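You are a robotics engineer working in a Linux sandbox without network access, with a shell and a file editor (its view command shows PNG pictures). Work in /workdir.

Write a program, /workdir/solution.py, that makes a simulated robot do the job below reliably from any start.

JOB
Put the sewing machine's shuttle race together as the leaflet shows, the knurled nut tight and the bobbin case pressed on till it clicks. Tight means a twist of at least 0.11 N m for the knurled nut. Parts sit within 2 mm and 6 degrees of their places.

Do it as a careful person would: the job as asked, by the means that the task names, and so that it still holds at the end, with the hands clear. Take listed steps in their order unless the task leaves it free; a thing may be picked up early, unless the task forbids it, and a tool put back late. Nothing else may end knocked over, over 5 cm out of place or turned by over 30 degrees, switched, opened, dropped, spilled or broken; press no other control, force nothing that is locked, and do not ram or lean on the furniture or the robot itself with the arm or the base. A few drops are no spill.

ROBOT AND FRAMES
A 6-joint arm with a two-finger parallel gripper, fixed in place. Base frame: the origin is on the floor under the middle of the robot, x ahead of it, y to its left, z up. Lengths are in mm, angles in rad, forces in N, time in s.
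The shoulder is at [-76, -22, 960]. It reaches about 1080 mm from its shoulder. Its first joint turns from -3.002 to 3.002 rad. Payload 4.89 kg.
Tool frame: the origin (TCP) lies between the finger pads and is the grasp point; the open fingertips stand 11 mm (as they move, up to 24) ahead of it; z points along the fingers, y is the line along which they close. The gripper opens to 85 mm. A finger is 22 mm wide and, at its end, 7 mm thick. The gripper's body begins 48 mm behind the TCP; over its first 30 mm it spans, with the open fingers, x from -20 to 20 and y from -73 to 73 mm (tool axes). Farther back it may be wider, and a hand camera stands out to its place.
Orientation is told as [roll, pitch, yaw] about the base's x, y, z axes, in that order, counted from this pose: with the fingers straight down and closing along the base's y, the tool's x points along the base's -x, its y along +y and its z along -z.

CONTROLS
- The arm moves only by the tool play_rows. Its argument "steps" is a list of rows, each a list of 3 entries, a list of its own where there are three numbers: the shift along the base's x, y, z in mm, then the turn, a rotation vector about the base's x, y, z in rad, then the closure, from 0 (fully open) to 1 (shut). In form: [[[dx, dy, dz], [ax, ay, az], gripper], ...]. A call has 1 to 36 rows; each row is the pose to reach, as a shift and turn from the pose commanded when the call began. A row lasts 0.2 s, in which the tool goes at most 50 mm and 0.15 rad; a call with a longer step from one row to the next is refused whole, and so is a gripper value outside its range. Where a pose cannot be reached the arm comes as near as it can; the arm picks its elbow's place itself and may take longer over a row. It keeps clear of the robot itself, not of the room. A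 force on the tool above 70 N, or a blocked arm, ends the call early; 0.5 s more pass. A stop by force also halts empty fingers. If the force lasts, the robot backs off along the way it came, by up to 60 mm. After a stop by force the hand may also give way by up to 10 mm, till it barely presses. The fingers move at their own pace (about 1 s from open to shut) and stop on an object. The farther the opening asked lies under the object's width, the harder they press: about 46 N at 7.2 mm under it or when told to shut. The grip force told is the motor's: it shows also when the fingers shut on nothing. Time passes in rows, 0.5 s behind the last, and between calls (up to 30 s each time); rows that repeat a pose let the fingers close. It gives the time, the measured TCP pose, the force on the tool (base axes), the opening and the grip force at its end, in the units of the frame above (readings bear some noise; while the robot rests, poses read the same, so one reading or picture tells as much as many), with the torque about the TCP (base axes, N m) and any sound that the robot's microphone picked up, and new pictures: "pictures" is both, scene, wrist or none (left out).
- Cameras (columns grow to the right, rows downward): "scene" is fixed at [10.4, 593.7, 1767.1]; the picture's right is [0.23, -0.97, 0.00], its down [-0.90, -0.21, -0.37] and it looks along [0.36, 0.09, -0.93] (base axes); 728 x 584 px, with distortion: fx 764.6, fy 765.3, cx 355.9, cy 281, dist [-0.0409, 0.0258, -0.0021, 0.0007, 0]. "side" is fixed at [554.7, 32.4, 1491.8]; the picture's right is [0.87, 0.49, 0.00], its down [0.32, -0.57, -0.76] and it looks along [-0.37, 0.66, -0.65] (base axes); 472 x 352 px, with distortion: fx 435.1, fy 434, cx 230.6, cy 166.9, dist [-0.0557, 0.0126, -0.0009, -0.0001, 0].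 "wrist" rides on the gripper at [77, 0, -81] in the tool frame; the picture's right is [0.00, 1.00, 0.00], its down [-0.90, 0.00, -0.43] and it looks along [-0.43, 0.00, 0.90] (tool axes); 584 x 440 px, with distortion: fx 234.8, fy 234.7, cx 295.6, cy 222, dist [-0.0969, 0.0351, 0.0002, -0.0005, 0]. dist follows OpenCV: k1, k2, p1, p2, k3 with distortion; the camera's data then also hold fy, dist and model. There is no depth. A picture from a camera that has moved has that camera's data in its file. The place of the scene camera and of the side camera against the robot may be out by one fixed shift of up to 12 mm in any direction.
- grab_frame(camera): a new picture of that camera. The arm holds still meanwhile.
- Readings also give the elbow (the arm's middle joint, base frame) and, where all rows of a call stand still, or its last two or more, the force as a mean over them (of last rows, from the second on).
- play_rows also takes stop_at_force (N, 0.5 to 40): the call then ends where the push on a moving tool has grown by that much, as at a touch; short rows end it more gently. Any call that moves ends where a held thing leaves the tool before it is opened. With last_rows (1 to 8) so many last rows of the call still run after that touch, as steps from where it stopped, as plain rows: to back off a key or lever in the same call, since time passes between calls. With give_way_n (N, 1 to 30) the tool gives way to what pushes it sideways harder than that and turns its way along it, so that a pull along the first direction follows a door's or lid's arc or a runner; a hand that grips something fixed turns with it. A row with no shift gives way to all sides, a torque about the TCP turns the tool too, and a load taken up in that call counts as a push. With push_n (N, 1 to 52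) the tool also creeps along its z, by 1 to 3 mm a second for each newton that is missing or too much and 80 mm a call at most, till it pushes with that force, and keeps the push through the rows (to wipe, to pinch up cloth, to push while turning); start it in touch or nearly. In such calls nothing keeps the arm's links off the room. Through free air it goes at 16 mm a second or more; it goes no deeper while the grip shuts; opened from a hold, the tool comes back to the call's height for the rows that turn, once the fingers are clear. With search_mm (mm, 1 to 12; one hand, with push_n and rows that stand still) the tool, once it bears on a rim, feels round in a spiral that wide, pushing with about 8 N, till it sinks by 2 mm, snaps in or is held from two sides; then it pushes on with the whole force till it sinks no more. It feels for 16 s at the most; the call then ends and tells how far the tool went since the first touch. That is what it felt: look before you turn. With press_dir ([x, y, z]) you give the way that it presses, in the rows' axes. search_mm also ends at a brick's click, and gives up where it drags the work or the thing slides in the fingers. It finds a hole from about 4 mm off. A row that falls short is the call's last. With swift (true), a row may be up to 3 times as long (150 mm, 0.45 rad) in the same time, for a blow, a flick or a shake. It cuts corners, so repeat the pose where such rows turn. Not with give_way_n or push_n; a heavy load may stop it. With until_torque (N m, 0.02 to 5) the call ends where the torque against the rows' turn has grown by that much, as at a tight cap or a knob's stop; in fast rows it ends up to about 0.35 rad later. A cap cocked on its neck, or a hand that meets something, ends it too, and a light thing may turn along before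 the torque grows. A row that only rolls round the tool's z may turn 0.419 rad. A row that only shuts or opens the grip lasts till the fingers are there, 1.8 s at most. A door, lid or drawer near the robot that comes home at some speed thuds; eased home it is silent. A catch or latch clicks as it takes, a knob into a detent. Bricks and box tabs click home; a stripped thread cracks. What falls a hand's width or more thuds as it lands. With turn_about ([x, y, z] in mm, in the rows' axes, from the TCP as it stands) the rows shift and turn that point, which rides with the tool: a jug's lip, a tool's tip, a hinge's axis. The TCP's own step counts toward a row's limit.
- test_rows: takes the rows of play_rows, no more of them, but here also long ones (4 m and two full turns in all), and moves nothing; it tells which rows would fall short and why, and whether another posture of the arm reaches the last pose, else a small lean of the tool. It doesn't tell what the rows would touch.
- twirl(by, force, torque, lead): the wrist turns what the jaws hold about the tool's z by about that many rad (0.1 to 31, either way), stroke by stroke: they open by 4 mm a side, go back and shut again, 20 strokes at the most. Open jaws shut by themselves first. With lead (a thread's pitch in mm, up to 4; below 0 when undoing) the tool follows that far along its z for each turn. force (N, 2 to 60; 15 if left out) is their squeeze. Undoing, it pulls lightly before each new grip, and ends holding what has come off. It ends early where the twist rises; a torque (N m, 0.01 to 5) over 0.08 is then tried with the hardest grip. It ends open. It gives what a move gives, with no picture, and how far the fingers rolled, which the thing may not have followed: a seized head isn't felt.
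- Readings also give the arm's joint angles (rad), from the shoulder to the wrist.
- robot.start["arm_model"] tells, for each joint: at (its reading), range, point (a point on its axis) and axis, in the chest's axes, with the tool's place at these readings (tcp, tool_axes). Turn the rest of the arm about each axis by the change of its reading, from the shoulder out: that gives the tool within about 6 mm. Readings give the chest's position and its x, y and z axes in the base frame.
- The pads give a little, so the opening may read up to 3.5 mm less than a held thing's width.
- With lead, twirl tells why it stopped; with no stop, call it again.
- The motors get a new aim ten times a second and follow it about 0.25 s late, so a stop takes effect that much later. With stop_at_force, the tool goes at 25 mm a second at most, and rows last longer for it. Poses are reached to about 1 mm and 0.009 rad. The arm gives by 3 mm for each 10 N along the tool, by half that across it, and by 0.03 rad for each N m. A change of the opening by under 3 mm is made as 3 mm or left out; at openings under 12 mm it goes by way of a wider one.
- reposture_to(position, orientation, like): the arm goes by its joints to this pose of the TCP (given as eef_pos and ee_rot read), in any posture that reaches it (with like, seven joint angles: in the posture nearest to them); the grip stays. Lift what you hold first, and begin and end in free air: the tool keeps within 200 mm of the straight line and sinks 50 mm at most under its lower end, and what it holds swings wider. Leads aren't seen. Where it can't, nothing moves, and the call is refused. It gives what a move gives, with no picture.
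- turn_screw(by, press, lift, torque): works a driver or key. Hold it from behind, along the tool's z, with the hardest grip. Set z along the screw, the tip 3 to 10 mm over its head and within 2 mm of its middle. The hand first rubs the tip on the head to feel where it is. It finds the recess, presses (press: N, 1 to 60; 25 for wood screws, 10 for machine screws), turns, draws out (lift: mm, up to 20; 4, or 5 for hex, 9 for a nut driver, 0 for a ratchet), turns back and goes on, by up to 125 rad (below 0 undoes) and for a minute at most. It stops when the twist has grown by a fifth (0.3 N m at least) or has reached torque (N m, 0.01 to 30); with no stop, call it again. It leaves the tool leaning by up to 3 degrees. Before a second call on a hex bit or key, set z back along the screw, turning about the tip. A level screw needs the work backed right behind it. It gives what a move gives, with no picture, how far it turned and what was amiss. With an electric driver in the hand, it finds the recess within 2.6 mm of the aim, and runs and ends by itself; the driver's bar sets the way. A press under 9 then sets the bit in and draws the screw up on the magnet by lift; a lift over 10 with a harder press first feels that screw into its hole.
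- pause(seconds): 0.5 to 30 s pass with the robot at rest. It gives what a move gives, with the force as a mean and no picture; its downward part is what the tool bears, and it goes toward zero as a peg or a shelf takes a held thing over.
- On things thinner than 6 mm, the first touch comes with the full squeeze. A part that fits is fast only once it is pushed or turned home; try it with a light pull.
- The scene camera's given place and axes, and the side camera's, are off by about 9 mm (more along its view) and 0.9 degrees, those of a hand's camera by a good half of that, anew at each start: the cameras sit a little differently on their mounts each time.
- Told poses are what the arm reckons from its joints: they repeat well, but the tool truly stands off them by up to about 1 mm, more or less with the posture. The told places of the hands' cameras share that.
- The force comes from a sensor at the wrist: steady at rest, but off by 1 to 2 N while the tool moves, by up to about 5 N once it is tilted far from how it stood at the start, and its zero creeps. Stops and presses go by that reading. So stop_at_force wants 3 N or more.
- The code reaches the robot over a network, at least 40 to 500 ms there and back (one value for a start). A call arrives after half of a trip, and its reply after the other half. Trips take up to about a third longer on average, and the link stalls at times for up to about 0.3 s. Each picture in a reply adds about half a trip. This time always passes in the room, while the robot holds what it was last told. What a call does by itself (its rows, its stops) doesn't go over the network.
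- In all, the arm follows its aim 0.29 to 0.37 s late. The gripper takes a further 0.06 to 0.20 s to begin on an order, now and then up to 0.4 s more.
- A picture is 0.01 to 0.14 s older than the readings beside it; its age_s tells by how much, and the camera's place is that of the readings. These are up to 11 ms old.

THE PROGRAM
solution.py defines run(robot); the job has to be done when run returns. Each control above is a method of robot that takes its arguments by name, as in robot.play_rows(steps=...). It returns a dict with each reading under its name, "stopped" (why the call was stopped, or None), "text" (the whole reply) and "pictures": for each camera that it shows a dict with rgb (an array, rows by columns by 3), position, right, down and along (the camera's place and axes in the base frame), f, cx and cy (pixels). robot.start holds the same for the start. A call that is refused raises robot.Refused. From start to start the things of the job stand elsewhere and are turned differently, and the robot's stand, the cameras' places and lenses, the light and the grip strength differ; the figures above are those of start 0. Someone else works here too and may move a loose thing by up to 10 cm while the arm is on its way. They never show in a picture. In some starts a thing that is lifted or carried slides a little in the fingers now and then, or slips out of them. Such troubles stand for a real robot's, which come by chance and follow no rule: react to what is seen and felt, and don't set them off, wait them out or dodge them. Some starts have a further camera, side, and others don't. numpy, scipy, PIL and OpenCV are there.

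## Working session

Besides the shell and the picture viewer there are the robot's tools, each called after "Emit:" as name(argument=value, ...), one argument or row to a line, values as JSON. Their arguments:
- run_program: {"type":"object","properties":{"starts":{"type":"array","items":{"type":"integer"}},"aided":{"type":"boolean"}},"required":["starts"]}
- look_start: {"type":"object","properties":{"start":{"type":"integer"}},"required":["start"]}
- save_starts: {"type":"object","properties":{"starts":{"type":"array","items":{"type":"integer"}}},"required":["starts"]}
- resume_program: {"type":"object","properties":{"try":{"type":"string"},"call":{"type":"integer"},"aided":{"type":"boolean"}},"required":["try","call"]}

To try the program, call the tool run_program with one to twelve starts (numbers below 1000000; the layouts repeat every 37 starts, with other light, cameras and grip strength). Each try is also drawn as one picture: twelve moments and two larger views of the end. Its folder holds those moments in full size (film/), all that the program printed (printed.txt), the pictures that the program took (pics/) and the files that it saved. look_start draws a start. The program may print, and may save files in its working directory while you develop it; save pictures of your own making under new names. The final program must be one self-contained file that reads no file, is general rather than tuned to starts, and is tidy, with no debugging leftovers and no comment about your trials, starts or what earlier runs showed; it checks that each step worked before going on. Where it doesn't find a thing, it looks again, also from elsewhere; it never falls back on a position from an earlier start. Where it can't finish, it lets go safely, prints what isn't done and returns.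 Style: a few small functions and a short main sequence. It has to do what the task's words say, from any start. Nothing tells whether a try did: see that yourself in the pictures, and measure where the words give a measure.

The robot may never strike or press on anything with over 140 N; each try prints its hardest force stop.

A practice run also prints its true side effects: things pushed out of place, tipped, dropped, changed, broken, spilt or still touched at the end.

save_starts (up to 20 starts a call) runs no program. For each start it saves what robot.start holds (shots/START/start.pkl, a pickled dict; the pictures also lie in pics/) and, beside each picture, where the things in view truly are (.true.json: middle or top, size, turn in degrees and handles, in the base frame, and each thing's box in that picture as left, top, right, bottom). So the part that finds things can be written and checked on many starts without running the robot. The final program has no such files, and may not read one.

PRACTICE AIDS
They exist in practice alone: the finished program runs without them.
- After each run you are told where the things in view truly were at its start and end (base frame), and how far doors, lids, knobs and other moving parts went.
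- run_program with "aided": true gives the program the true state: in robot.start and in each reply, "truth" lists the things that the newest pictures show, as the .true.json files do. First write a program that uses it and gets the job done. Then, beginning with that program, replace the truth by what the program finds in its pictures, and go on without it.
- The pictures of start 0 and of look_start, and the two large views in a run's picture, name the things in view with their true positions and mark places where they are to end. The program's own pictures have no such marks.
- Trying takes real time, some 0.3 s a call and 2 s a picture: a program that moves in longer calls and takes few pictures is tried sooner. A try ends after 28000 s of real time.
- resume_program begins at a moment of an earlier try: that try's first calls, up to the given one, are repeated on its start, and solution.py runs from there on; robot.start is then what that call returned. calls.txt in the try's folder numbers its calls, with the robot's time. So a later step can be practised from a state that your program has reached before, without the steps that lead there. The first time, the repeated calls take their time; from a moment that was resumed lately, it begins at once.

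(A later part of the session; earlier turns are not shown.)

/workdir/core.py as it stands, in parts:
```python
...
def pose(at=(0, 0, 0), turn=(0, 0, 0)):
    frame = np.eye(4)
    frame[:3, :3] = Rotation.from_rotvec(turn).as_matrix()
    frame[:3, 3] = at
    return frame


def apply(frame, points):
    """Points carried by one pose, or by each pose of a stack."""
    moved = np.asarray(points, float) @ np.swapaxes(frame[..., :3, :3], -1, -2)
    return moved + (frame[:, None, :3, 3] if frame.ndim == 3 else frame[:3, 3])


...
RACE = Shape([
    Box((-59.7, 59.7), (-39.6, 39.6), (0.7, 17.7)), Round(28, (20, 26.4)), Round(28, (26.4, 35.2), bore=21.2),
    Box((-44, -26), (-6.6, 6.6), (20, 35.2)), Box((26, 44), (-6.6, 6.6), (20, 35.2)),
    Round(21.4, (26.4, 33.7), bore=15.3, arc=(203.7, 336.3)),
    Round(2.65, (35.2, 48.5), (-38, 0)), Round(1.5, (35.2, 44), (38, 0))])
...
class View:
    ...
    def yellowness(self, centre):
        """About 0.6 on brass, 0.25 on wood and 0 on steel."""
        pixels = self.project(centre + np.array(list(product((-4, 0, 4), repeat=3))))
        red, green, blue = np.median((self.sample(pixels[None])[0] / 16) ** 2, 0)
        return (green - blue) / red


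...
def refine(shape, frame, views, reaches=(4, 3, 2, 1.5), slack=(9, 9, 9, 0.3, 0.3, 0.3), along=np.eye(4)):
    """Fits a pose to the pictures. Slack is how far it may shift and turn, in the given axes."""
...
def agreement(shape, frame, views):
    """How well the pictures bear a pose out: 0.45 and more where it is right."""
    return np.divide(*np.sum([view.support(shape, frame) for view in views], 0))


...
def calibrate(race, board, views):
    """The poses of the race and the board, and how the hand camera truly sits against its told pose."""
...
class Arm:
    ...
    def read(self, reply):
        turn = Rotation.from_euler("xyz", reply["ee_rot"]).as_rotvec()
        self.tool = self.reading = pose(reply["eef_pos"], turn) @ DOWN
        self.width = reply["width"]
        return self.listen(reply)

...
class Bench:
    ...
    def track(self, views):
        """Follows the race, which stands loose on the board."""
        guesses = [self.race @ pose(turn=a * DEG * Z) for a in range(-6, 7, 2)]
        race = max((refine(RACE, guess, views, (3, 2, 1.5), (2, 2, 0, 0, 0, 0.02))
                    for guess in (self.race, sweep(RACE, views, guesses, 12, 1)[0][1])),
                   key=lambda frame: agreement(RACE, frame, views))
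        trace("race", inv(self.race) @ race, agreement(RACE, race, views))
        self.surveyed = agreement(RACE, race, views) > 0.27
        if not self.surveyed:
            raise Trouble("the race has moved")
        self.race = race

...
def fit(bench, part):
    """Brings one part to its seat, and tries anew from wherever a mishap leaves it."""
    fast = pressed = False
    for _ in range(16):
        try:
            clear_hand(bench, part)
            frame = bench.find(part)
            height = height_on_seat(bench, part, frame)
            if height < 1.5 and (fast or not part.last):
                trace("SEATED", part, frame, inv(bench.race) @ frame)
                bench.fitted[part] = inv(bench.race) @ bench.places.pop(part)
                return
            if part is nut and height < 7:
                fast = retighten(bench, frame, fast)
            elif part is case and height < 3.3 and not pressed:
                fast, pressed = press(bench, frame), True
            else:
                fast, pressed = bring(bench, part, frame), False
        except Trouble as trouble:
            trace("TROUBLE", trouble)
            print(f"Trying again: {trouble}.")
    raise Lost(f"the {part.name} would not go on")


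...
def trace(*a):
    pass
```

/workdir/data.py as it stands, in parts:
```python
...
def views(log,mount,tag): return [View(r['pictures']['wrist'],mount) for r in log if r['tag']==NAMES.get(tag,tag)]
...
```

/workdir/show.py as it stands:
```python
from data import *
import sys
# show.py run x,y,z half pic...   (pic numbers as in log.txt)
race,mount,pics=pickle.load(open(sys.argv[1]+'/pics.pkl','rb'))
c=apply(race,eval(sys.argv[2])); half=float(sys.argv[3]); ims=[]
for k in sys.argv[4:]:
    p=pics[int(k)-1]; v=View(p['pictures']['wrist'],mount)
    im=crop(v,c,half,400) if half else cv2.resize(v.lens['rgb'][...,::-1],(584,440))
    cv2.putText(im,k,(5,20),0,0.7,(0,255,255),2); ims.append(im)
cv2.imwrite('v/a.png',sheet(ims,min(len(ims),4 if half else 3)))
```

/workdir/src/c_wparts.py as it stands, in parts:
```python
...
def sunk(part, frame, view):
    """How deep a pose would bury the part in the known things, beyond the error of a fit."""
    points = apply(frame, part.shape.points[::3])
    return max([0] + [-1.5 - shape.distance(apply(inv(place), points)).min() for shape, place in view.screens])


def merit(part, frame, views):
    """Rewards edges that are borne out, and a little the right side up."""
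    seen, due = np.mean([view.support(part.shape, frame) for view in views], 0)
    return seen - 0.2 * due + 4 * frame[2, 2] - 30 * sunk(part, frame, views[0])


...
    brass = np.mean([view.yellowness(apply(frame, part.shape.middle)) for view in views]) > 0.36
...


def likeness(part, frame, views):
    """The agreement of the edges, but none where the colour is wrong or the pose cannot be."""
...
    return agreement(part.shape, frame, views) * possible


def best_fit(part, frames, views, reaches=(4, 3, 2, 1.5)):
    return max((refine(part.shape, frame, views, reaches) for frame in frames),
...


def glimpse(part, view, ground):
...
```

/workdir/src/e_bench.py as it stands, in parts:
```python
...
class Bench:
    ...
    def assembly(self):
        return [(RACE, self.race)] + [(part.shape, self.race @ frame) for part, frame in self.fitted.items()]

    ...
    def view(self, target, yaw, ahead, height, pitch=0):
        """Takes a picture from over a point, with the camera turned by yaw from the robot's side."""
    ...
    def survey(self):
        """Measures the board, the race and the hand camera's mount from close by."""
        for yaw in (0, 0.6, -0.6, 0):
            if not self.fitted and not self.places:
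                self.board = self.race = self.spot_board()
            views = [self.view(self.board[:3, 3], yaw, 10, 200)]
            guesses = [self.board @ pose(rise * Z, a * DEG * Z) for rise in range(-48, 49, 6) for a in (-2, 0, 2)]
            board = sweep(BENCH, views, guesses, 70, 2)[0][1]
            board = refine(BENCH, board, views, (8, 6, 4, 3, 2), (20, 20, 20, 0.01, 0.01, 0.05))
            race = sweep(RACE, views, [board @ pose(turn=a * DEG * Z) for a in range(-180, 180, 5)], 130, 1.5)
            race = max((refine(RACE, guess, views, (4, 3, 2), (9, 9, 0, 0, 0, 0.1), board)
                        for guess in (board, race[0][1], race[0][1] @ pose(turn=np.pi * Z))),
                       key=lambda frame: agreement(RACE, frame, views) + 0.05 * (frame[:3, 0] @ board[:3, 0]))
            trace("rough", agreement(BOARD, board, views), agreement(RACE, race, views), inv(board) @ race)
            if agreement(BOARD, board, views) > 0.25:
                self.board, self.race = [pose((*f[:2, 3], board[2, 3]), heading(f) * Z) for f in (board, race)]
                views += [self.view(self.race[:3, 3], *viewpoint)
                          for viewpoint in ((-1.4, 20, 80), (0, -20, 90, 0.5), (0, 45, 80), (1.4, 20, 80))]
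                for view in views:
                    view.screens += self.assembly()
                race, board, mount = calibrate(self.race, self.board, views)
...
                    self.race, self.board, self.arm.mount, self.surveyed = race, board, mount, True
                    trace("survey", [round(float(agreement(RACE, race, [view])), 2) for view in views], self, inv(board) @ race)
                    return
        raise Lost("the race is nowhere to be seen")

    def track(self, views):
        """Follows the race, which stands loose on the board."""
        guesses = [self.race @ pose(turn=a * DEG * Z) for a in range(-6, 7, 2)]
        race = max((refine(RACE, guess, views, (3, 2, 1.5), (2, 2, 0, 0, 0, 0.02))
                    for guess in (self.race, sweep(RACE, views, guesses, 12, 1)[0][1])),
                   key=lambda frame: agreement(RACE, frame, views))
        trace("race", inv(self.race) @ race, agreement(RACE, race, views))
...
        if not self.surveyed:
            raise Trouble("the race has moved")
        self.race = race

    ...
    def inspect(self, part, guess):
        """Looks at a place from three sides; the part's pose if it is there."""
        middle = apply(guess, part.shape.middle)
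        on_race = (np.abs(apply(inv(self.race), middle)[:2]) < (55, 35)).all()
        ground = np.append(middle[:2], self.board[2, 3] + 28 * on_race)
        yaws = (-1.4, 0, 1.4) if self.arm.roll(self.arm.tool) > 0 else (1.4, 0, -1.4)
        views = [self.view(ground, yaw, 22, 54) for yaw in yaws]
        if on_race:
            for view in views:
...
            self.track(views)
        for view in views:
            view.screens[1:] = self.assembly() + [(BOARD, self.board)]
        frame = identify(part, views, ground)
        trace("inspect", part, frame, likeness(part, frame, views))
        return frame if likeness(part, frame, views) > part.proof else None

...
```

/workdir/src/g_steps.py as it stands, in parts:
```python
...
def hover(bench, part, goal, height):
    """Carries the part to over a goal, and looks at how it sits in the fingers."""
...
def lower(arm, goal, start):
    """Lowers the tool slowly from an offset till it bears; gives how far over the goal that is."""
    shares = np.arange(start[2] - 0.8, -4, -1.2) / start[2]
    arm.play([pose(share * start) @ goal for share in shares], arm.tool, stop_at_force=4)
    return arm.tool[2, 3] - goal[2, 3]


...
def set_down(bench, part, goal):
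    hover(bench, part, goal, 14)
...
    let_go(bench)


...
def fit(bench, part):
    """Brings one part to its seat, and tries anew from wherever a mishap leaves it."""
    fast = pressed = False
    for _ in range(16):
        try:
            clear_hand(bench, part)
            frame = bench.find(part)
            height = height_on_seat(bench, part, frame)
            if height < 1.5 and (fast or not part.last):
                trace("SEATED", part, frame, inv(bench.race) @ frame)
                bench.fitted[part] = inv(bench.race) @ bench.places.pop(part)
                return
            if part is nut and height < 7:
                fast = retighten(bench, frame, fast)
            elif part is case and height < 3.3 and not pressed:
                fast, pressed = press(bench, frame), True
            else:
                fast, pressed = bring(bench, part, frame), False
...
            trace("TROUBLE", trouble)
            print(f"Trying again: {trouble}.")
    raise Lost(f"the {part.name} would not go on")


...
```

View /workdir/v/a.png

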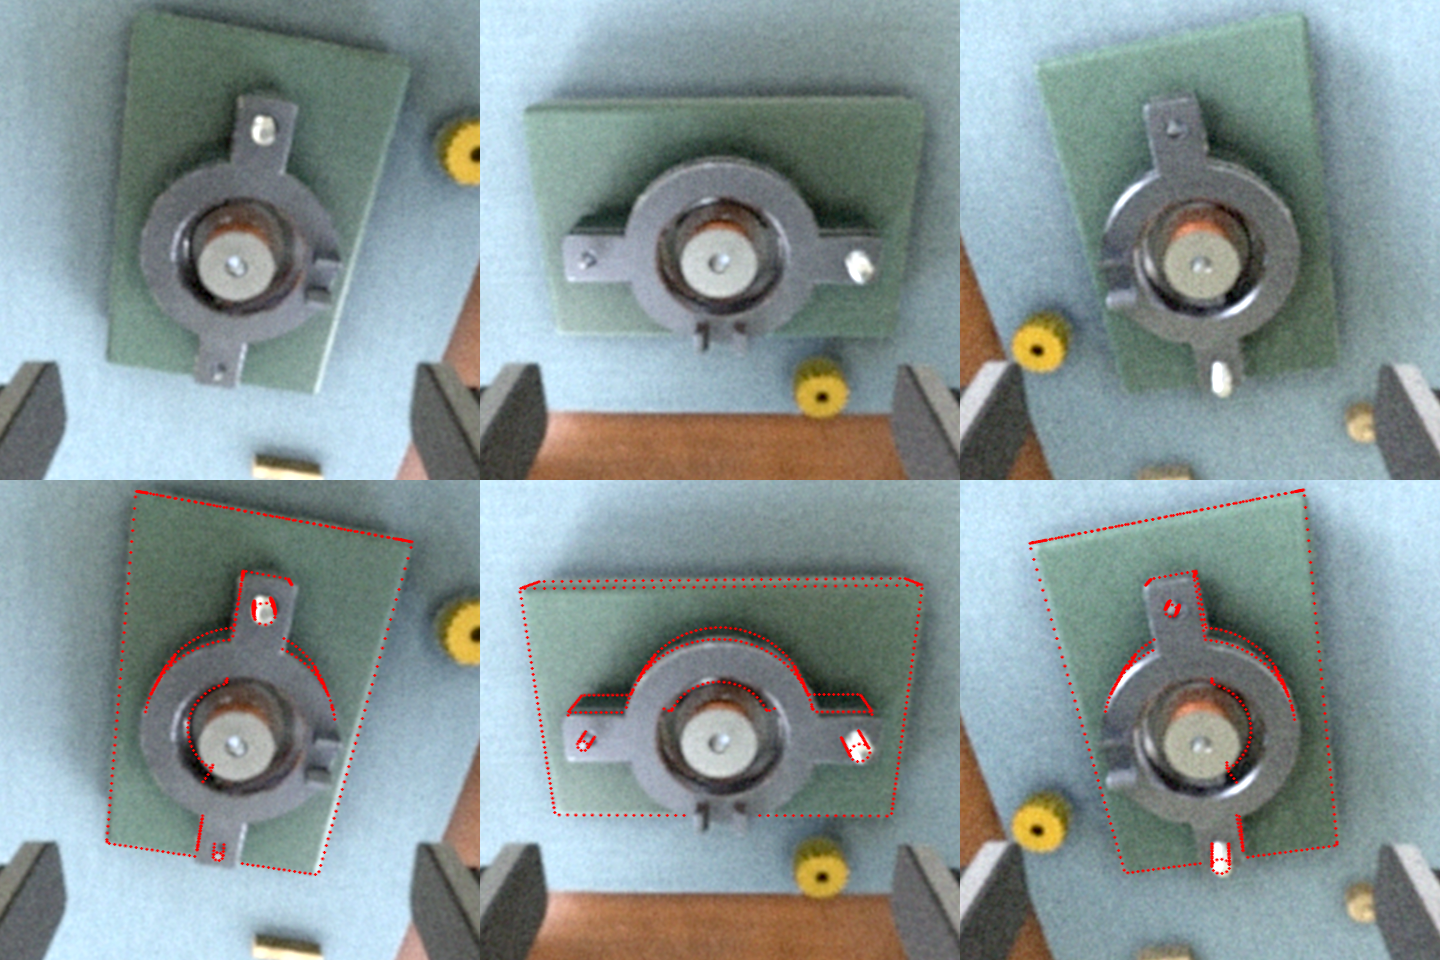

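```bash
cd /workdir && python3 - <<'E'
import re
def sub(f,a,b):
    s=open('src/'+f).read(); assert s.count(a)==1,(f,a,s.count(a)); open('src/'+f,'w').write(s.replace(a,b))
sub('e_bench.py','''                race, board, mount = calibrate(self.race, self.board, views)
                if min(agreement(RACE, race, [view]) for view in views[1:]) > 0.27:
''','''                for view in views:
                    view.screens += self.assembly()
                race, board, mount = calibrate(self.race, self.board, views)
                if min(agreement(RACE, race, [view]) for view in views[1:]) > (0.15 if self.places else 0.22):
''')
sub('e_bench.py','''        self.surveyed = agreement(RACE, race, views) > 0.27''','''        self.surveyed = agreement(RACE, race, views) > 0.17''')
sub('e_bench.py','''                view.screens += self.assembly()
            self.track(views)''','''                view.screens += self.assembly() + [(part.shape, guess)]
            self.track(views)''')
sub('c_wparts.py','''def likeness(part, frame, views):
    """The agreement of the edges, but none where the colour is wrong or the pose cannot be."""
    brass = np.mean([view.yellowness(apply(frame, part.shape.middle)) for view in views]) > 0.36
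    possible = (part not in (bobbin, nut) or brass == (part is nut)) and sunk(part, frame, views[0]) < 0.5
    return agreement(part.shape, frame, views) * possible


def best_fit(part, frames, views, reaches=(4, 3, 2, 1.5)):
    return max((refine(part.shape, frame, views, reaches) for frame in frames),
               key=lambda frame: merit(part, frame, views))
''','''def right_colour(part, frame, views):
    """Tells the nut from the bobbin, which is of much the same shape."""
    brass = np.mean([view.yellowness(apply(frame, part.shape.middle)) for view in views]) > 0.36
    return part not in (bobbin, nut) or brass == (part is nut)


def likeness(part, frame, views):
    """The agreement of the edges, but none where the colour is wrong or the pose cannot be."""
    possible = right_colour(part, frame, views) and sunk(part, frame, views[0]) < 0.5
    return agreement(part.shape, frame, views) * possible


def best_fit(part, frames, views, reaches=(4, 3, 2, 1.5)):
    return max((refine(part.shape, frame, views, reaches) for frame in frames),
               key=lambda frame: (right_colour(part, frame, views), merit(part, frame, views)))
''')
sub('g_steps.py','''    hover(bench, part, goal, 14)
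    trace("set down", part, goal, lower(bench.arm, goal @ inv(bench.held), 13 * Z))
    bench.places[part] = goal
''','''    hover(bench, part, goal, 14)
    lower(bench.arm, pose(-14 * Z) @ bench.arm.tool, 14 * Z)
    bench.places[part] = bench.arm.tool @ bench.held
    trace("set down", part, goal, bench.places[part])
''')
sub('g_steps.py','''        except Trouble as trouble:''','''        except (Trouble, bench.arm.robot.Refused) as trouble:''')
E
grep -h "inspect" runs/010_*/log.txt | awk '{for(i=1;i<=NF;i++) if($i=="TRUE"){v=$(i-1)}; if($0!~/TRUE/) v=$NF; n=$5; if($5=="shuttle"||$5=="race"||$5=="knurled"||$6=="case") n=$6; print n, v}' | sort -k1,1 -k2,2n | awk '{a[$1]=a[$1]" "$2} END{for(k in a) print k, a[k]}'
grep -h "survey" runs/010_*/log.txt | cut -c1-60; grep -h "in hand" runs/010_*/log.txt | sed -E 's/.*in hand ([a-z ]+) @\([^)]*\) ([0-9.-]+) ([0-9.-]+) (\([^)]*\)) slid @\([^)]*\) ([0-9.-]+) ([0-9.-]+) ([0-9.]+).*/\1 \2 \3 \4 \5 \6 \7/' | sort
```

```text
nut  0.00 0.00 0.00 0.00 0.00 0.00 0.00 0.00 0.00 0.00 0.00 0.00 0.00 0.00 0.00 0.00 0.00 0.00 0.38 0.43 0.44 0.46 0.47 0.47 0.48 0.48 0.48 0.48 0.49 0.49 0.49 0.50 0.50 0.51 0.51 0.52 0.52 0.52 0.52 0.52 0.53
hook  0.00 0.16 0.54 0.55 0.59 0.60 0.61 0.62 0.65 0.65 0.65 0.66 0.66 0.66 0.67 0.67 0.69 0.69 0.70 0.71 0.71 0.71 0.72 0.73 0.73 0.74 0.75 0.75 0.77
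bobbin  0.50 0.50 0.56 0.56 0.56 0.56 0.56 0.57 0.58 0.59 0.59 0.59 0.60 0.60 0.61 0.62 0.62 0.63 0.63 0.64 0.67 0.71 0.73 0.79
ring  0.40 0.41 0.42 0.45 0.45 0.46 0.46 0.47 0.49 0.50 0.50 0.51 0.51 0.52 0.55 0.55 0.55 0.56 0.62 0.62 0.62 0.63 0.65 0.66
case  0.00 0.00 0.00 0.13 0.22 0.23 0.42 0.46 0.49 0.50 0.52 0.52 0.52 0.53 0.53 0.53 0.54 0.54 0.54 0.55 0.55 0.56 0.57 0.57 0.58 0.59 0.61 0.61 0.61 0.63 0.63 0.63 0.64 0.64 0.64 0.65 0.65 0.66 0.67 0.72
[12 p6 t34] survey [0.5, 0.49, 0.57, 0.54, 0.5] race [905.2 
[12 p6 t29] survey [0.46, 0.5, 0.59, 0.51, 0.51] race [378.2
[12 p6 t32] survey [0.68, 0.6, 0.66, 0.67, 0.58] race [904.9
[12 p6 t28] survey [0.43, 0.45, 0.47, 0.47, 0.4] race [484.7
[12 p6 t28] survey [0.49, 0.51, 0.53, 0.5, 0.45] race [519.3
[12 p6 t30] survey [0.53, 0.57, 0.6, 0.59, 0.52] race [591.3
[12 p6 t27] survey [0.46, 0.54, 0.57, 0.51, 0.49] race [556.
[12 p6 t30] survey [0.54, 0.53, 0.62, 0.56, 0.54] race [413.
[12 p6 t29] survey [0.44, 0.46, 0.6, 0.48, 0.47] race [449.6
[12 p6 t30] survey [0.57, 0.57, 0.7, 0.62, 0.56] race [378.8
[12 p6 t28] survey [0.45, 0.55, 0.59, 0.5, 0.47] race [450.1
[12 p6 t27] survey [0.47, 0.43, 0.49, 0.42, 0.39] race [413.
bobbin 0.52 78.98 (-0.05 -0.21 0.01 | -0.0 -0.0 -0.2) 0.58 90.61 0.56
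bobbin 0.53 69.61 (-0.15 0.19 -0.01 | -0.0 0.0 0.1) 0.56 75.00 0.43
bobbin 0.56 81.01 (-0.14 0.35 -0.00 | -0.0 -0.0 0.1) 0.63 91.87 0.51
bobbin 0.58 82.66 (-0.01 -0.08 0.00 | -0.0 0.0 -0.1) 0.60 86.07 0.43
bobbin 0.60 90.89 (-0.19 -0.13 -0.01 | -0.0 0.0 0.1) 0.64 97.56 0.49
bobbin 0.63 107.92 (0.08 -0.41 0.02 | -0.0 -0.0 0.0) 0.65 111.14 0.15
bobbin 0.63 99.14 (-0.30 0.28 -0.03 | -0.0 0.0 0.2) 0.67 104.89 0.81
bobbin 0.67 107.13 (0.14 0.11 0.02 | -0.0 -0.0 0.2) 0.68 108.44 0.10
bobbin 0.67 107.54 (0.17 0.07 0.02 | -0.0 -0.0 0.1) 0.67 106.05 0.15
bobbin 0.67 113.43 (-0.03 -0.22 0.01 | -0.0 -0.0 0.0) 0.70 117.21 0.33
bobbin 0.68 104.39 (0.17 0.36 0.02 | 0.0 -0.0 0.0) 0.69 107.29 0.18
bobbin 0.72 121.92 (0.10 0.24 0.02 | -0.0 0.0 -0.1) 0.75 124.41 0.49
bobbin case 0.42 65.97 (0.08 -0.28 0.03 | 0.0 0.0 -2.0) 0.53 97.47 1.15
bobbin case 0.44 60.19 (-0.42 3.13 0.27 | 9.9 0.1 5.5) 0.50 74.18 0.52
bobbin case 0.45 65.14 (0.09 0.02 0.03 | 0.0 -0.1 -0.6) 0.55 94.74 0.80
bobbin case 0.49 119.51 (-0.17 0.34 -0.02 | 0.0 -0.1 1.1) 0.48 116.26 0.26
bobbin case 0.50 130.72 (-0.47 -0.04 -0.04 | 0.0 0.0 0.6) 0.50 131.63 0.18
bobbin case 0.51 138.24 (-0.55 -0.04 -0.05 | 0.0 0.2 -1.1) 0.53 146.76 0.36
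bobbin case 0.53 128.92 (-0.46 -0.05 -0.05 | -0.0 0.1 -13.9) 0.55 133.77 0.24
bobbin case 0.53 154.09 (0.01 -0.41 -0.01 | -0.0 -0.1 -0.6) 0.55 162.20 0.16
bobbin case 0.57 166.46 (-0.04 -0.26 0.01 | -0.0 -0.0 -15.4) 0.58 169.08 0.17
bobbin case 0.59 180.50 (-0.15 0.11 -0.06 | -0.0 -0.2 0.7) 0.63 204.15 0.39
bobbin case 0.60 165.24 (-0.21 0.03 -0.01 | 0.0 -0.0 -0.7) 0.63 173.56 0.17
bobbin case 0.60 166.08 (-0.18 -0.06 -0.02 | -0.0 -0.1 0.1) 0.60 165.60 0.14
bobbin case 0.61 170.24 (-0.41 0.13 -0.04 | -0.0 -0.0 -0.1) 0.61 169.89 0.12
bobbin case 0.61 176.77 (0.01 -0.16 0.01 | -0.0 -0.1 -0.7) 0.62 179.48 0.11
bobbin case 0.62 183.38 (-0.04 0.23 0.00 | 0.0 -0.1 -0.9) 0.62 186.12 0.09
knurled nut 0.20 4.90 (0.26 -0.14 0.04 | 0.0 -0.0 0.7) 0.58 74.99 2.63
knurled nut 0.40 44.30 (-0.17 0.13 -0.01 | 0.0 -0.0 -0.1) 0.51 66.61 1.23
knurled nut 0.43 51.07 (0.03 -0.02 0.01 | 0.0 -0.0 -0.1) 0.52 67.61 0.66
knurled nut 0.44 45.99 (-0.38 -0.08 -0.04 | -0.0 0.1 0.0) 0.50 56.36 1.10
knurled nut 0.45 44.53 (0.18 0.37 0.03 | -0.0 -0.0 0.2) 0.50 52.10 0.45
knurled nut 0.45 56.06 (-0.22 0.32 -0.02 | 0.0 0.0 -0.1) 0.50 64.29 0.51
knurled nut 0.45 56.25 (0.15 -0.05 0.02 | -0.0 -0.0 0.1) 0.57 77.88 1.17
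knurled nut 0.46 53.47 (0.05 0.46 0.01 | -0.0 -0.0 -0.1) 0.47 54.55 0.67
knurled nut 0.46 55.14 (-0.15 0.26 -0.02 | 0.0 -0.0 0.1) 0.51 64.12 0.94
knurled nut 0.47 53.82 (-0.15 -0.07 -0.02 | -0.0 0.0 -0.1) 0.53 65.72 0.96
knurled nut 0.49 60.15 (-0.11 0.08 -0.01 | 0.0 -0.0 -0.1) 0.55 71.64 0.93
race ring 0.17 -22.36 (0.29 -0.13 0.03 | -0.0 0.0 -0.1) 0.54 295.17 4.97
race ring 0.35 143.90 (-0.06 0.42 -0.09 | 0.0 -0.1 -0.7) 0.36 158.64 0.39
race ring 0.38 174.74 (-0.06 0.50 0.02 | 0.0 -0.0 -0.6) 0.38 175.92 0.32
race ring 0.42 227.28 (0.09 0.25 0.00 | 0.0 -0.0 -0.3) 0.43 230.19 0.19
race ring 0.43 247.25 (0.22 -0.04 -0.00 | -0.0 0.0 0.1) 0.43 249.99 0.12
race ring 0.45 236.30 (-0.04 0.29 0.00 | -0.0 0.0 -0.3) 0.45 238.25 0.09
race ring 0.45 281.66 (-0.37 -0.16 -0.02 | 0.1 0.0 -0.2) 0.46 292.36 0.18
race ring 0.46 249.63 (0.06 0.07 -0.00 | 0.0 -0.0 -0.7) 0.46 251.35 0.04
race ring 0.47 292.01 (0.23 -0.05 0.00 | 0.0 0.0 -0.1) 0.47 292.16 0.07
race ring 0.48 272.49 (-0.53 0.44 -0.08 | 0.0 -0.1 0.1) 0.49 282.27 0.19
race ring 0.51 341.14 (0.04 0.04 -0.12 | 0.0 -0.2 0.7) 0.52 346.55 0.10
race ring 0.53 333.18 (0.13 -0.01 0.01 | 0.0 0.0 -0.5) 0.53 334.16 0.05
race ring 0.53 346.40 (0.05 0.48 -0.01 | 0.0 0.0 -0.5) 0.54 344.97 0.05
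race ring 0.65 411.67 (0.06 0.28 0.00 | -0.0 -0.1 -0.4) 0.65 411.69 0.05
shuttle hook 0.27 29.55 (-0.05 0.02 0.01 | 0.0 0.0 -4.8) 0.42 74.02 2.44
shuttle hook 0.38 62.48 (0.09 0.25 0.02 | -0.0 0.0 -0.0) 0.40 68.62 1.38
shuttle hook 0.44 86.73 (-0.18 -0.26 -0.03 | -0.0 -0.0 0.3) 0.45 89.88 0.34
shuttle hook 0.45 84.02 (0.05 0.24 -0.01 | -0.0 -0.0 -1.3) 0.46 88.52 0.31
shuttle hook 0.49 102.96 (0.12 0.03 -0.00 | -0.0 -0.0 0.9) 0.49 102.51 0.25
shuttle hook 0.51 109.72 (-0.06 0.29 -0.00 | -0.0 -0.0 -0.5) 0.51 107.21 0.53
shuttle hook 0.51 131.44 (0.14 -0.16 -0.00 | -0.0 -0.0 0.6) 0.52 135.82 0.14
shuttle hook 0.55 116.45 (-0.04 0.15 -0.01 | -0.0 -0.0 0.9) 0.54 115.80 0.08
shuttle hook 0.56 162.28 (-0.00 -0.66 -0.02 | -1.5 -0.1 -3.1) 0.57 164.80 0.32
shuttle hook 0.57 120.51 (-0.07 -0.04 0.00 | 0.0 0.0 -0.3) 0.56 119.54 0.21
shuttle hook 0.57 130.26 (-0.03 -0.16 -0.00 | 0.0 -0.0 1.2) 0.57 130.34 0.07
shuttle hook 0.62 143.69 (0.10 -0.01 0.01 | 0.0 -0.1 -0.9) 0.64 146.14 0.49
shuttle hook 0.66 154.31 (0.28 0.08 0.02 | -0.0 -0.0 -0.2) 0.66 155.13 0.14
```

```bash
cd /workdir && grep -n "right_colour" src/*.py | head -3; grep -E "in hand" runs/010_*/log.txt | grep -E " (1\.15|2\.63|1\.23|1\.17|1\.10|4\.97|2\.44|1\.38|0\.80|0\.96|0\.94|0\.93)  TRUE|-13\.9\)|-15\.4\)" | sed -E 's/runs.010_start//; s/log.txt//' | cut -c1-290; echo; grep -E "inspect.* 0\.[012][0-9]( |$)" runs/010_*/log.txt | sed -E 's/runs.010_start//; s/log.txt//' | cut -c1-170
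```

```text
src/c_wparts.py:93:def right_colour(part, frame, views):
src/c_wparts.py:101:    possible = right_colour(part, frame, views) and sunk(part, frame, views[0]) < 0.5
src/c_wparts.py:107:               key=lambda frame: (right_colour(part, frame, views), merit(part, frame, views)))
1/:[175 p68 t476] in hand knurled nut @(-38.7 -0.1 58.4 | yaw 79.9 tilt 0.4) 0.46 55.14 (-0.15 0.26 -0.02 | 0.0 -0.0 0.1) slid @(-38.6 0.9 57.4 | yaw 79.6 tilt 1.8) 0.51 64.12 0.94  TRUE mid(-38.8 -1.2 67.3) yaw 115 tilt 1
15/:[189 p66 t469] in hand knurled nut @(144.1 -10.2 14.3 | yaw -119.9 tilt 9.7) 0.20 4.90 (0.26 -0.14 0.04 | 0.0 -0.0 0.7) slid @(141.4 -7.0 9.4 | yaw -119.6 tilt 10.0) 0.58 74.99 2.63  TRUE mid(141.6 -6.8 19.8) yaw 123 tilt 6
18/:[110 p42 t246] in hand race ring @(119.8 -25.9 38.0 | yaw 5.5 tilt 35.0) 0.17 -22.36 (0.29 -0.13 0.03 | -0.0 0.0 -0.1) slid @(121.4 -27.5 36.2 | yaw 6.4 tilt 38.6) 0.54 295.17 4.97  TRUE mid(118.3 -25.1 38.8) yaw 6 tilt 39
18/:[161 p60 t358] in hand knurled nut @(-38.9 0.9 58.5 | yaw 49.8 tilt 0.4) 0.49 60.15 (-0.11 0.08 -0.01 | 0.0 -0.0 -0.1) slid @(-38.6 2.4 56.9 | yaw 50.2 tilt 1.4) 0.55 71.64 0.93  TRUE mid(-38.5 0.2 66.8) yaw 35 tilt 1
18/:[197 p73 t588] in hand bobbin case @(0.1 1.2 53.8 | yaw 14.2 tilt 0.3) 0.53 128.92 (-0.46 -0.05 -0.05 | -0.0 0.1 -13.9) slid @(0.4 1.9 53.0 | yaw 14.7 tilt 0.2) 0.55 133.77 0.24  TRUE mid(-1.5 8.7 61.8) yaw 15 tilt 2
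2/:[157 p59 t358] in hand knurled nut @(-37.8 0.2 58.8 | yaw 56.5 tilt 0.0) 0.47 53.82 (-0.15 -0.07 -0.02 | -0.0 0.0 -0.1) slid @(-37.6 1.1 57.8 | yaw 56.5 tilt 1.8) 0.53 65.72 0.96  TRUE mid(-37.9 -0.7 67.0) yaw 47 tilt 0
21/:[163 p64 t370] in hand knurled nut @(-38.1 0.6 59.3 | yaw 134.1 tilt 0.0) 0.40 44.30 (-0.17 0.13 -0.01 | 0.0 -0.0 -0.1) slid @(-37.3 2.1 57.4 | yaw 133.6 tilt 1.7) 0.51 66.61 1.23  TRUE mid(-38.8 -0.8 67.0) yaw 96 tilt 1
21/:[222 p83 t652] in hand bobbin case @(0.3 1.2 53.4 | yaw 15.4 tilt 0.3) 0.57 166.46 (-0.04 -0.26 0.01 | -0.0 -0.0 -15.4) slid @(0.4 1.8 52.7 | yaw 15.7 tilt 0.4) 0.58 169.08 0.17  TRUE mid(-2.3 7.5 62.0) yaw 16 tilt 0
24/:[54 p23 t138] in hand shuttle hook @(0.4 0.3 43.6 | yaw 4.9 tilt 0.1) 0.27 29.55 (-0.05 0.02 0.01 | 0.0 0.0 -4.8) slid @(2.9 3.0 43.7 | yaw 3.3 tilt 13.7) 0.42 74.02 2.44  TRUE mid(-0.2 4.5 54.0) yaw 1 tilt 15
24/:[230 p89 t700] in hand bobbin case @(122.9 -23.3 26.0 | yaw -73.7 tilt 90.0) 0.42 65.97 (0.08 -0.28 0.03 | 0.0 0.0 -2.0) slid @(121.1 -23.7 22.5 | yaw -7.5 tilt 88.8) 0.53 97.47 1.15  TRUE mid(111.2 -18.9 26.0) yaw -74 tilt 90
28/:[149 p55 t336] in hand knurled nut @(-38.1 0.2 58.7 | yaw 66.7 tilt 0.3) 0.45 56.25 (0.15 -0.05 0.02 | -0.0 -0.0 0.1) slid @(-37.4 2.5 55.6 | yaw 66.3 tilt 2.2) 0.57 77.88 1.17  TRUE mid(-38.1 0.1 66.8) yaw -60 tilt 0
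31/:[173 p67 t435] in hand knurled nut @(-37.8 0.7 59.1 | yaw 18.2 tilt 0.3) 0.44 45.99 (-0.38 -0.08 -0.04 | -0.0 0.1 0.0) slid @(-38.1 2.2 57.5 | yaw 18.0 tilt 1.9) 0.50 56.36 1.10  TRUE mid(-38.2 -0.0 67.2) yaw 161 tilt 1
31/:[282 p112 t870] in hand bobbin case @(117.8 -24.7 16.8 | yaw 1.9 tilt 17.6) 0.45 65.14 (0.09 0.02 0.03 | 0.0 -0.1 -0.6) slid @(114.7 -22.8 15.7 | yaw 1.2 tilt 13.9) 0.55 94.74 0.80  TRUE mid(114.8 -16.3 24.2) yaw 2 tilt 17
7/:[40 p18 t100] in hand shuttle hook @(-0.1 -0.2 43.8 | yaw -0.1 tilt 0.3) 0.38 62.48 (0.09 0.25 0.02 | -0.0 0.0 -0.0) slid @(-0.4 -2.1 43.8 | yaw -1.3 tilt 10.5) 0.40 68.62 1.38  TRUE mid(0.4 3.1 52.6) yaw -1 tilt 0

1/:[131 p51 t360] inspect knurled nut @(126.9 -92.5 2.0 | yaw 86.7 tilt 0.0) 0.00  TRUE mid(124.2 2.6 8.3) yaw 119 tilt 0
13/:[161 p60 t501] inspect knurled nut @(-1.1 3.8 32.7 | yaw -31.2 tilt 18.4) 0.00  TRUE mid(-37.6 -0.7 48.1) yaw 152 tilt 0
13/:[179 p69 t540] inspect knurled nut @(214.4 -132.1 27.7 | yaw 0.6 tilt 81.7) 0.00  TRUE mid(-37.6 -0.7 48.1) yaw 152 tilt 0
13/:[186 p72 t556] inspect knurled nut @(109.8 163.4 -11.1 | yaw 28.3 tilt 27.3) 0.00  TRUE mid(-37.6 -0.7 48.1) yaw 152 tilt 0
13/:[193 p75 t572] inspect knurled nut @(0.1 -0.2 49.3 | yaw 37.9 tilt 180.0) 0.00  TRUE mid(-37.5 -0.8 48.1) yaw 152 tilt 0
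2/:[174 p65 t543] inspect knurled nut @(-0.7 2.9 32.6 | yaw -27.8 tilt 16.3) 0.00  TRUE mid(-38.7 -1.1 49.0) yaw 38 tilt 0
2/:[192 p74 t585] inspect knurled nut @(199.4 -137.2 4.8 | yaw -13.2 tilt 12.6) 0.00  TRUE mid(-38.7 -1.1 49.0) yaw 38 tilt 0
2/:[200 p77 t604] inspect knurled nut @(114.0 156.5 3.1 | yaw -133.6 tilt 25.9) 0.00  TRUE mid(-38.7 -1.1 49.0) yaw 38 tilt 0
2/:[207 p80 t620] inspect knurled nut @(-0.2 -0.5 49.1 | yaw 25.0 tilt 180.0) 0.00  TRUE mid(-38.7 -1.2 49.0) yaw 38 tilt 0
21/:[134 p52 t309] inspect knurled nut @(278.4 16.3 -11.6 | yaw 167.2 tilt 25.5) 0.00  TRUE mid(280.9 -34.2 -1.0) yaw 102 tilt 0
24/:[169 p65 t552] inspect knurled nut @(-0.3 -0.6 30.9 | yaw 113.9 tilt 0.0) 0.00  TRUE mid(-38.6 0.3 48.0) yaw -39 tilt 0
24/:[187 p74 t595] inspect knurled nut @(261.1 -120.2 -9.4 | yaw 107.1 tilt 0.0) 0.00  TRUE mid(-38.6 0.3 48.0) yaw -39 tilt 0
24/:[194 p77 t612] inspect knurled nut @(111.5 161.8 -11.0 | yaw 31.3 tilt 27.5) 0.00  TRUE mid(-38.6 0.3 48.0) yaw -39 tilt 0
24/:[201 p80 t630] inspect knurled nut @(-0.8 -0.6 49.0 | yaw 41.4 tilt 180.0) 0.00  TRUE mid(-38.6 0.3 48.0) yaw -38 tilt 0
31/:[43 p19 t126] inspect shuttle hook @(-233.6 -7.6 -6.3 | yaw 51.7 tilt 22.4) 0.16  TRUE mid(-238.1 1.3 2.2) yaw 73 tilt 0
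31/:[196 p76 t642] inspect bobbin case @(42.7 -112.0 23.9 | yaw 133.3 tilt 93.6) 0.23  TRUE mid(-236.2 71.4 1.2) yaw 100 tilt 90
31/:[215 p85 t691] inspect bobbin case @(216.4 -113.5 36.9 | yaw 168.9 tilt 97.3) 0.13  TRUE mid(-236.2 71.4 1.2) yaw 100 tilt 90
31/:[222 p88 t712] inspect bobbin case @(-136.3 -112.2 20.8 | yaw 24.3 tilt 94.0) 0.22  TRUE mid(-236.2 71.4 1.2) yaw 100 tilt 90
31/:[230 p91 t735] inspect bobbin case @(-0.4 2.8 27.1 | yaw -110.8 tilt 17.9) 0.00  TRUE mid(-236.2 71.4 1.2) yaw 100 tilt 90
31/:[236 p94 t756] inspect bobbin case @(-0.3 -0.0 44.7 | yaw -148.9 tilt 173.7) 0.00  TRUE mid(-235.9 72.0 1.2) yaw 100 tilt 90
31/:[242 p97 t776] inspect bobbin case @(0.3 -0.2 45.1 | yaw 157.1 tilt 175.6) 0.00  TRUE mid(-235.7 71.5 1.2) yaw 100 tilt 90
5/:[48 p20 t128] inspect shuttle hook @(36.2 -96.3 -1.9 | yaw -41.7 tilt 20.0) 0.00  TRUE mid(35.5 -100.6 9.2) yaw -40 tilt 0
5/:[198 p74 t618] inspect knurled nut @(-1.2 -0.7 32.1 | yaw 113.9 tilt 0.0) 0.00  TRUE mid(-38.5 -0.6 48.2) yaw 69 tilt 0
5/:[217 p83 t661] inspect knurled nut @(212.4 -115.9 -12.5 | yaw 90.2 tilt 17.7) 0.00  TRUE mid(-38.5 -0.6 48.2) yaw 69 tilt 0
5/:[224 p86 t678] inspect knurled nut @(111.5 162.3 -11.1 | yaw 33.0 tilt 27.7) 0.00  TRUE mid(-38.5 -0.6 48.2) yaw 69 tilt 0
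5/:[231 p89 t694] inspect knurled nut @(-1.3 -0.8 31.7 | yaw 26.5 tilt 0.0) 0.00  TRUE mid(-38.4 -0.7 48.2) yaw 69 tilt 0
```

```bash
cd /workdir && for s in 18 21; do grep -E "(before pick|gripped|in hand|plan) bobbin case" runs/010_start$s/log.txt | cut -c1-150,230-330; done; grep -E "gripped bobbin case|before pick bobbin case" runs/010_start{18,21}/log.txt | sed 's/.*TRUE//' ; grep -E "case" runs/010_start31/log.txt | cut -c1-140 | sed -n 7,9p; python3 show.py runs/010_start31 "(-236,71,0)" 45 12 81 82 101 102 103 104 105 106 107 108 109
```

```text
[186 p70 t562] plan bobbin case tool @(14.8 -98.1 33.5 | yaw -145.4 tilt 180.0) width 24.50 goal @(-0.2 1.2 33.2 | yaw -0.0 tilt 0.0) True  TRUE mid(1
[190 p71 t579] before pick bobbin case @(14.7 -98.2 0.1 | yaw -25.5 tilt 0.1) 0.57 (0.01 -0.10 0.01 | 0.1 -0.0 -0.0)  TRUE mid(17.8 -91.8 8.8) yaw -25
[193 p72 t583] gripped bobbin case (0.07 0.58 -0.66 | -0.3 0.1 -0.2) 24.40  TRUE mid(17.8 -91.8 8.8) yaw -24 tilt 0
[197 p73 t588] in hand bobbin case @(0.1 1.2 53.8 | yaw 14.2 tilt 0.3) 0.53 128.92 (-0.46 -0.05 -0.05 | -0.0 0.1 -13.9) slid @(0.4 1.9 53.0 | yaw 14.7
[188 p74 t578] plan bobbin case tool @(-225.9 35.9 19.4 | yaw 5.5 tilt 180.0) width 24.50 goal @(114.4 -39.8 0.0 | yaw -0.6 tilt 0.0) False  TRUE mid(
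[192 p75 t591] before pick bobbin case @(-226.1 36.1 -8.4 | yaw 125.6 tilt 0.2) 0.64 (0.23 0.04 0.07 | 0.1 -0.1 0.1)  TRUE mid(-231.9 31.6 0.0) yaw 12
[195 p76 t595] gripped bobbin case (0.17 0.20 -0.25 | 0.3 -0.1 0.4) 24.40  TRUE mid(-232.6 32.3 0.0) yaw 126 tilt 0
[202 p77 t607] in hand bobbin case @(114.8 -39.8 14.3 | yaw -0.3 tilt 0.2) 0.53 154.09 (0.01 -0.41 -0.01 | -0.0 -0.1 -0.6) slid @(115.1 -39.5 14.0 | y
[212 p80 t629] plan bobbin case tool @(114.9 -39.2 33.5 | yaw -91.8 tilt 180.0) width 24.50 goal @(-0.3 0.9 33.2 | yaw 0.0 tilt 0.0) True  TRUE mid(11
[215 p81 t644] before pick bobbin case @(114.8 -39.4 0.5 | yaw -1.9 tilt 0.1) 0.60 (-0.16 -0.18 -0.07 | 0.1 -0.0 -0.2)  TRUE mid(114.7 -33.1 9.0) yaw 
[218 p82 t648] gripped bobbin case (0.44 0.11 0.40 | -0.0 0.2 -0.0) 24.40  TRUE mid(114.7 -33.1 9.0) yaw -1 tilt 0
[222 p83 t652] in hand bobbin case @(0.3 1.2 53.4 | yaw 15.4 tilt 0.3) 0.57 166.46 (-0.04 -0.26 0.01 | -0.0 -0.0 -15.4) slid @(0.4 1.8 52.7 | yaw 15.7
 mid(17.8 -91.8 8.8) yaw -25 tilt 0
 mid(17.8 -91.8 8.8) yaw -24 tilt 0
 mid(-231.9 31.6 0.0) yaw 126 tilt 0
 mid(-232.6 32.3 0.0) yaw 126 tilt 0
 mid(114.7 -33.1 9.0) yaw -1 tilt 0
 mid(114.7 -33.1 9.0) yaw -1 tilt 0
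[266 p109 t827] inspect bobbin case @(-226.1 67.0 3.3 | yaw 103.0 tilt 90.9) 0.56  TRUE mid(-235.7 71.5 1.2) yaw 100 tilt 90
[266 p109 t827] plan bobbin case tool @(-245.7 58.5 22.5 | yaw -4.9 tilt 132.2) width 24.50 goal @(117.4 -24.7 3.7 | yaw 1.8 tilt 17.5) Fals
[272 p110 t851] before pick bobbin case @(-226.6 67.1 3.3 | yaw 102.9 tilt 90.9) 0.50 (0.02 0.20 0.53 | -0.2 0.0 -0.0)  TRUE mid(-235.7 71.5
```

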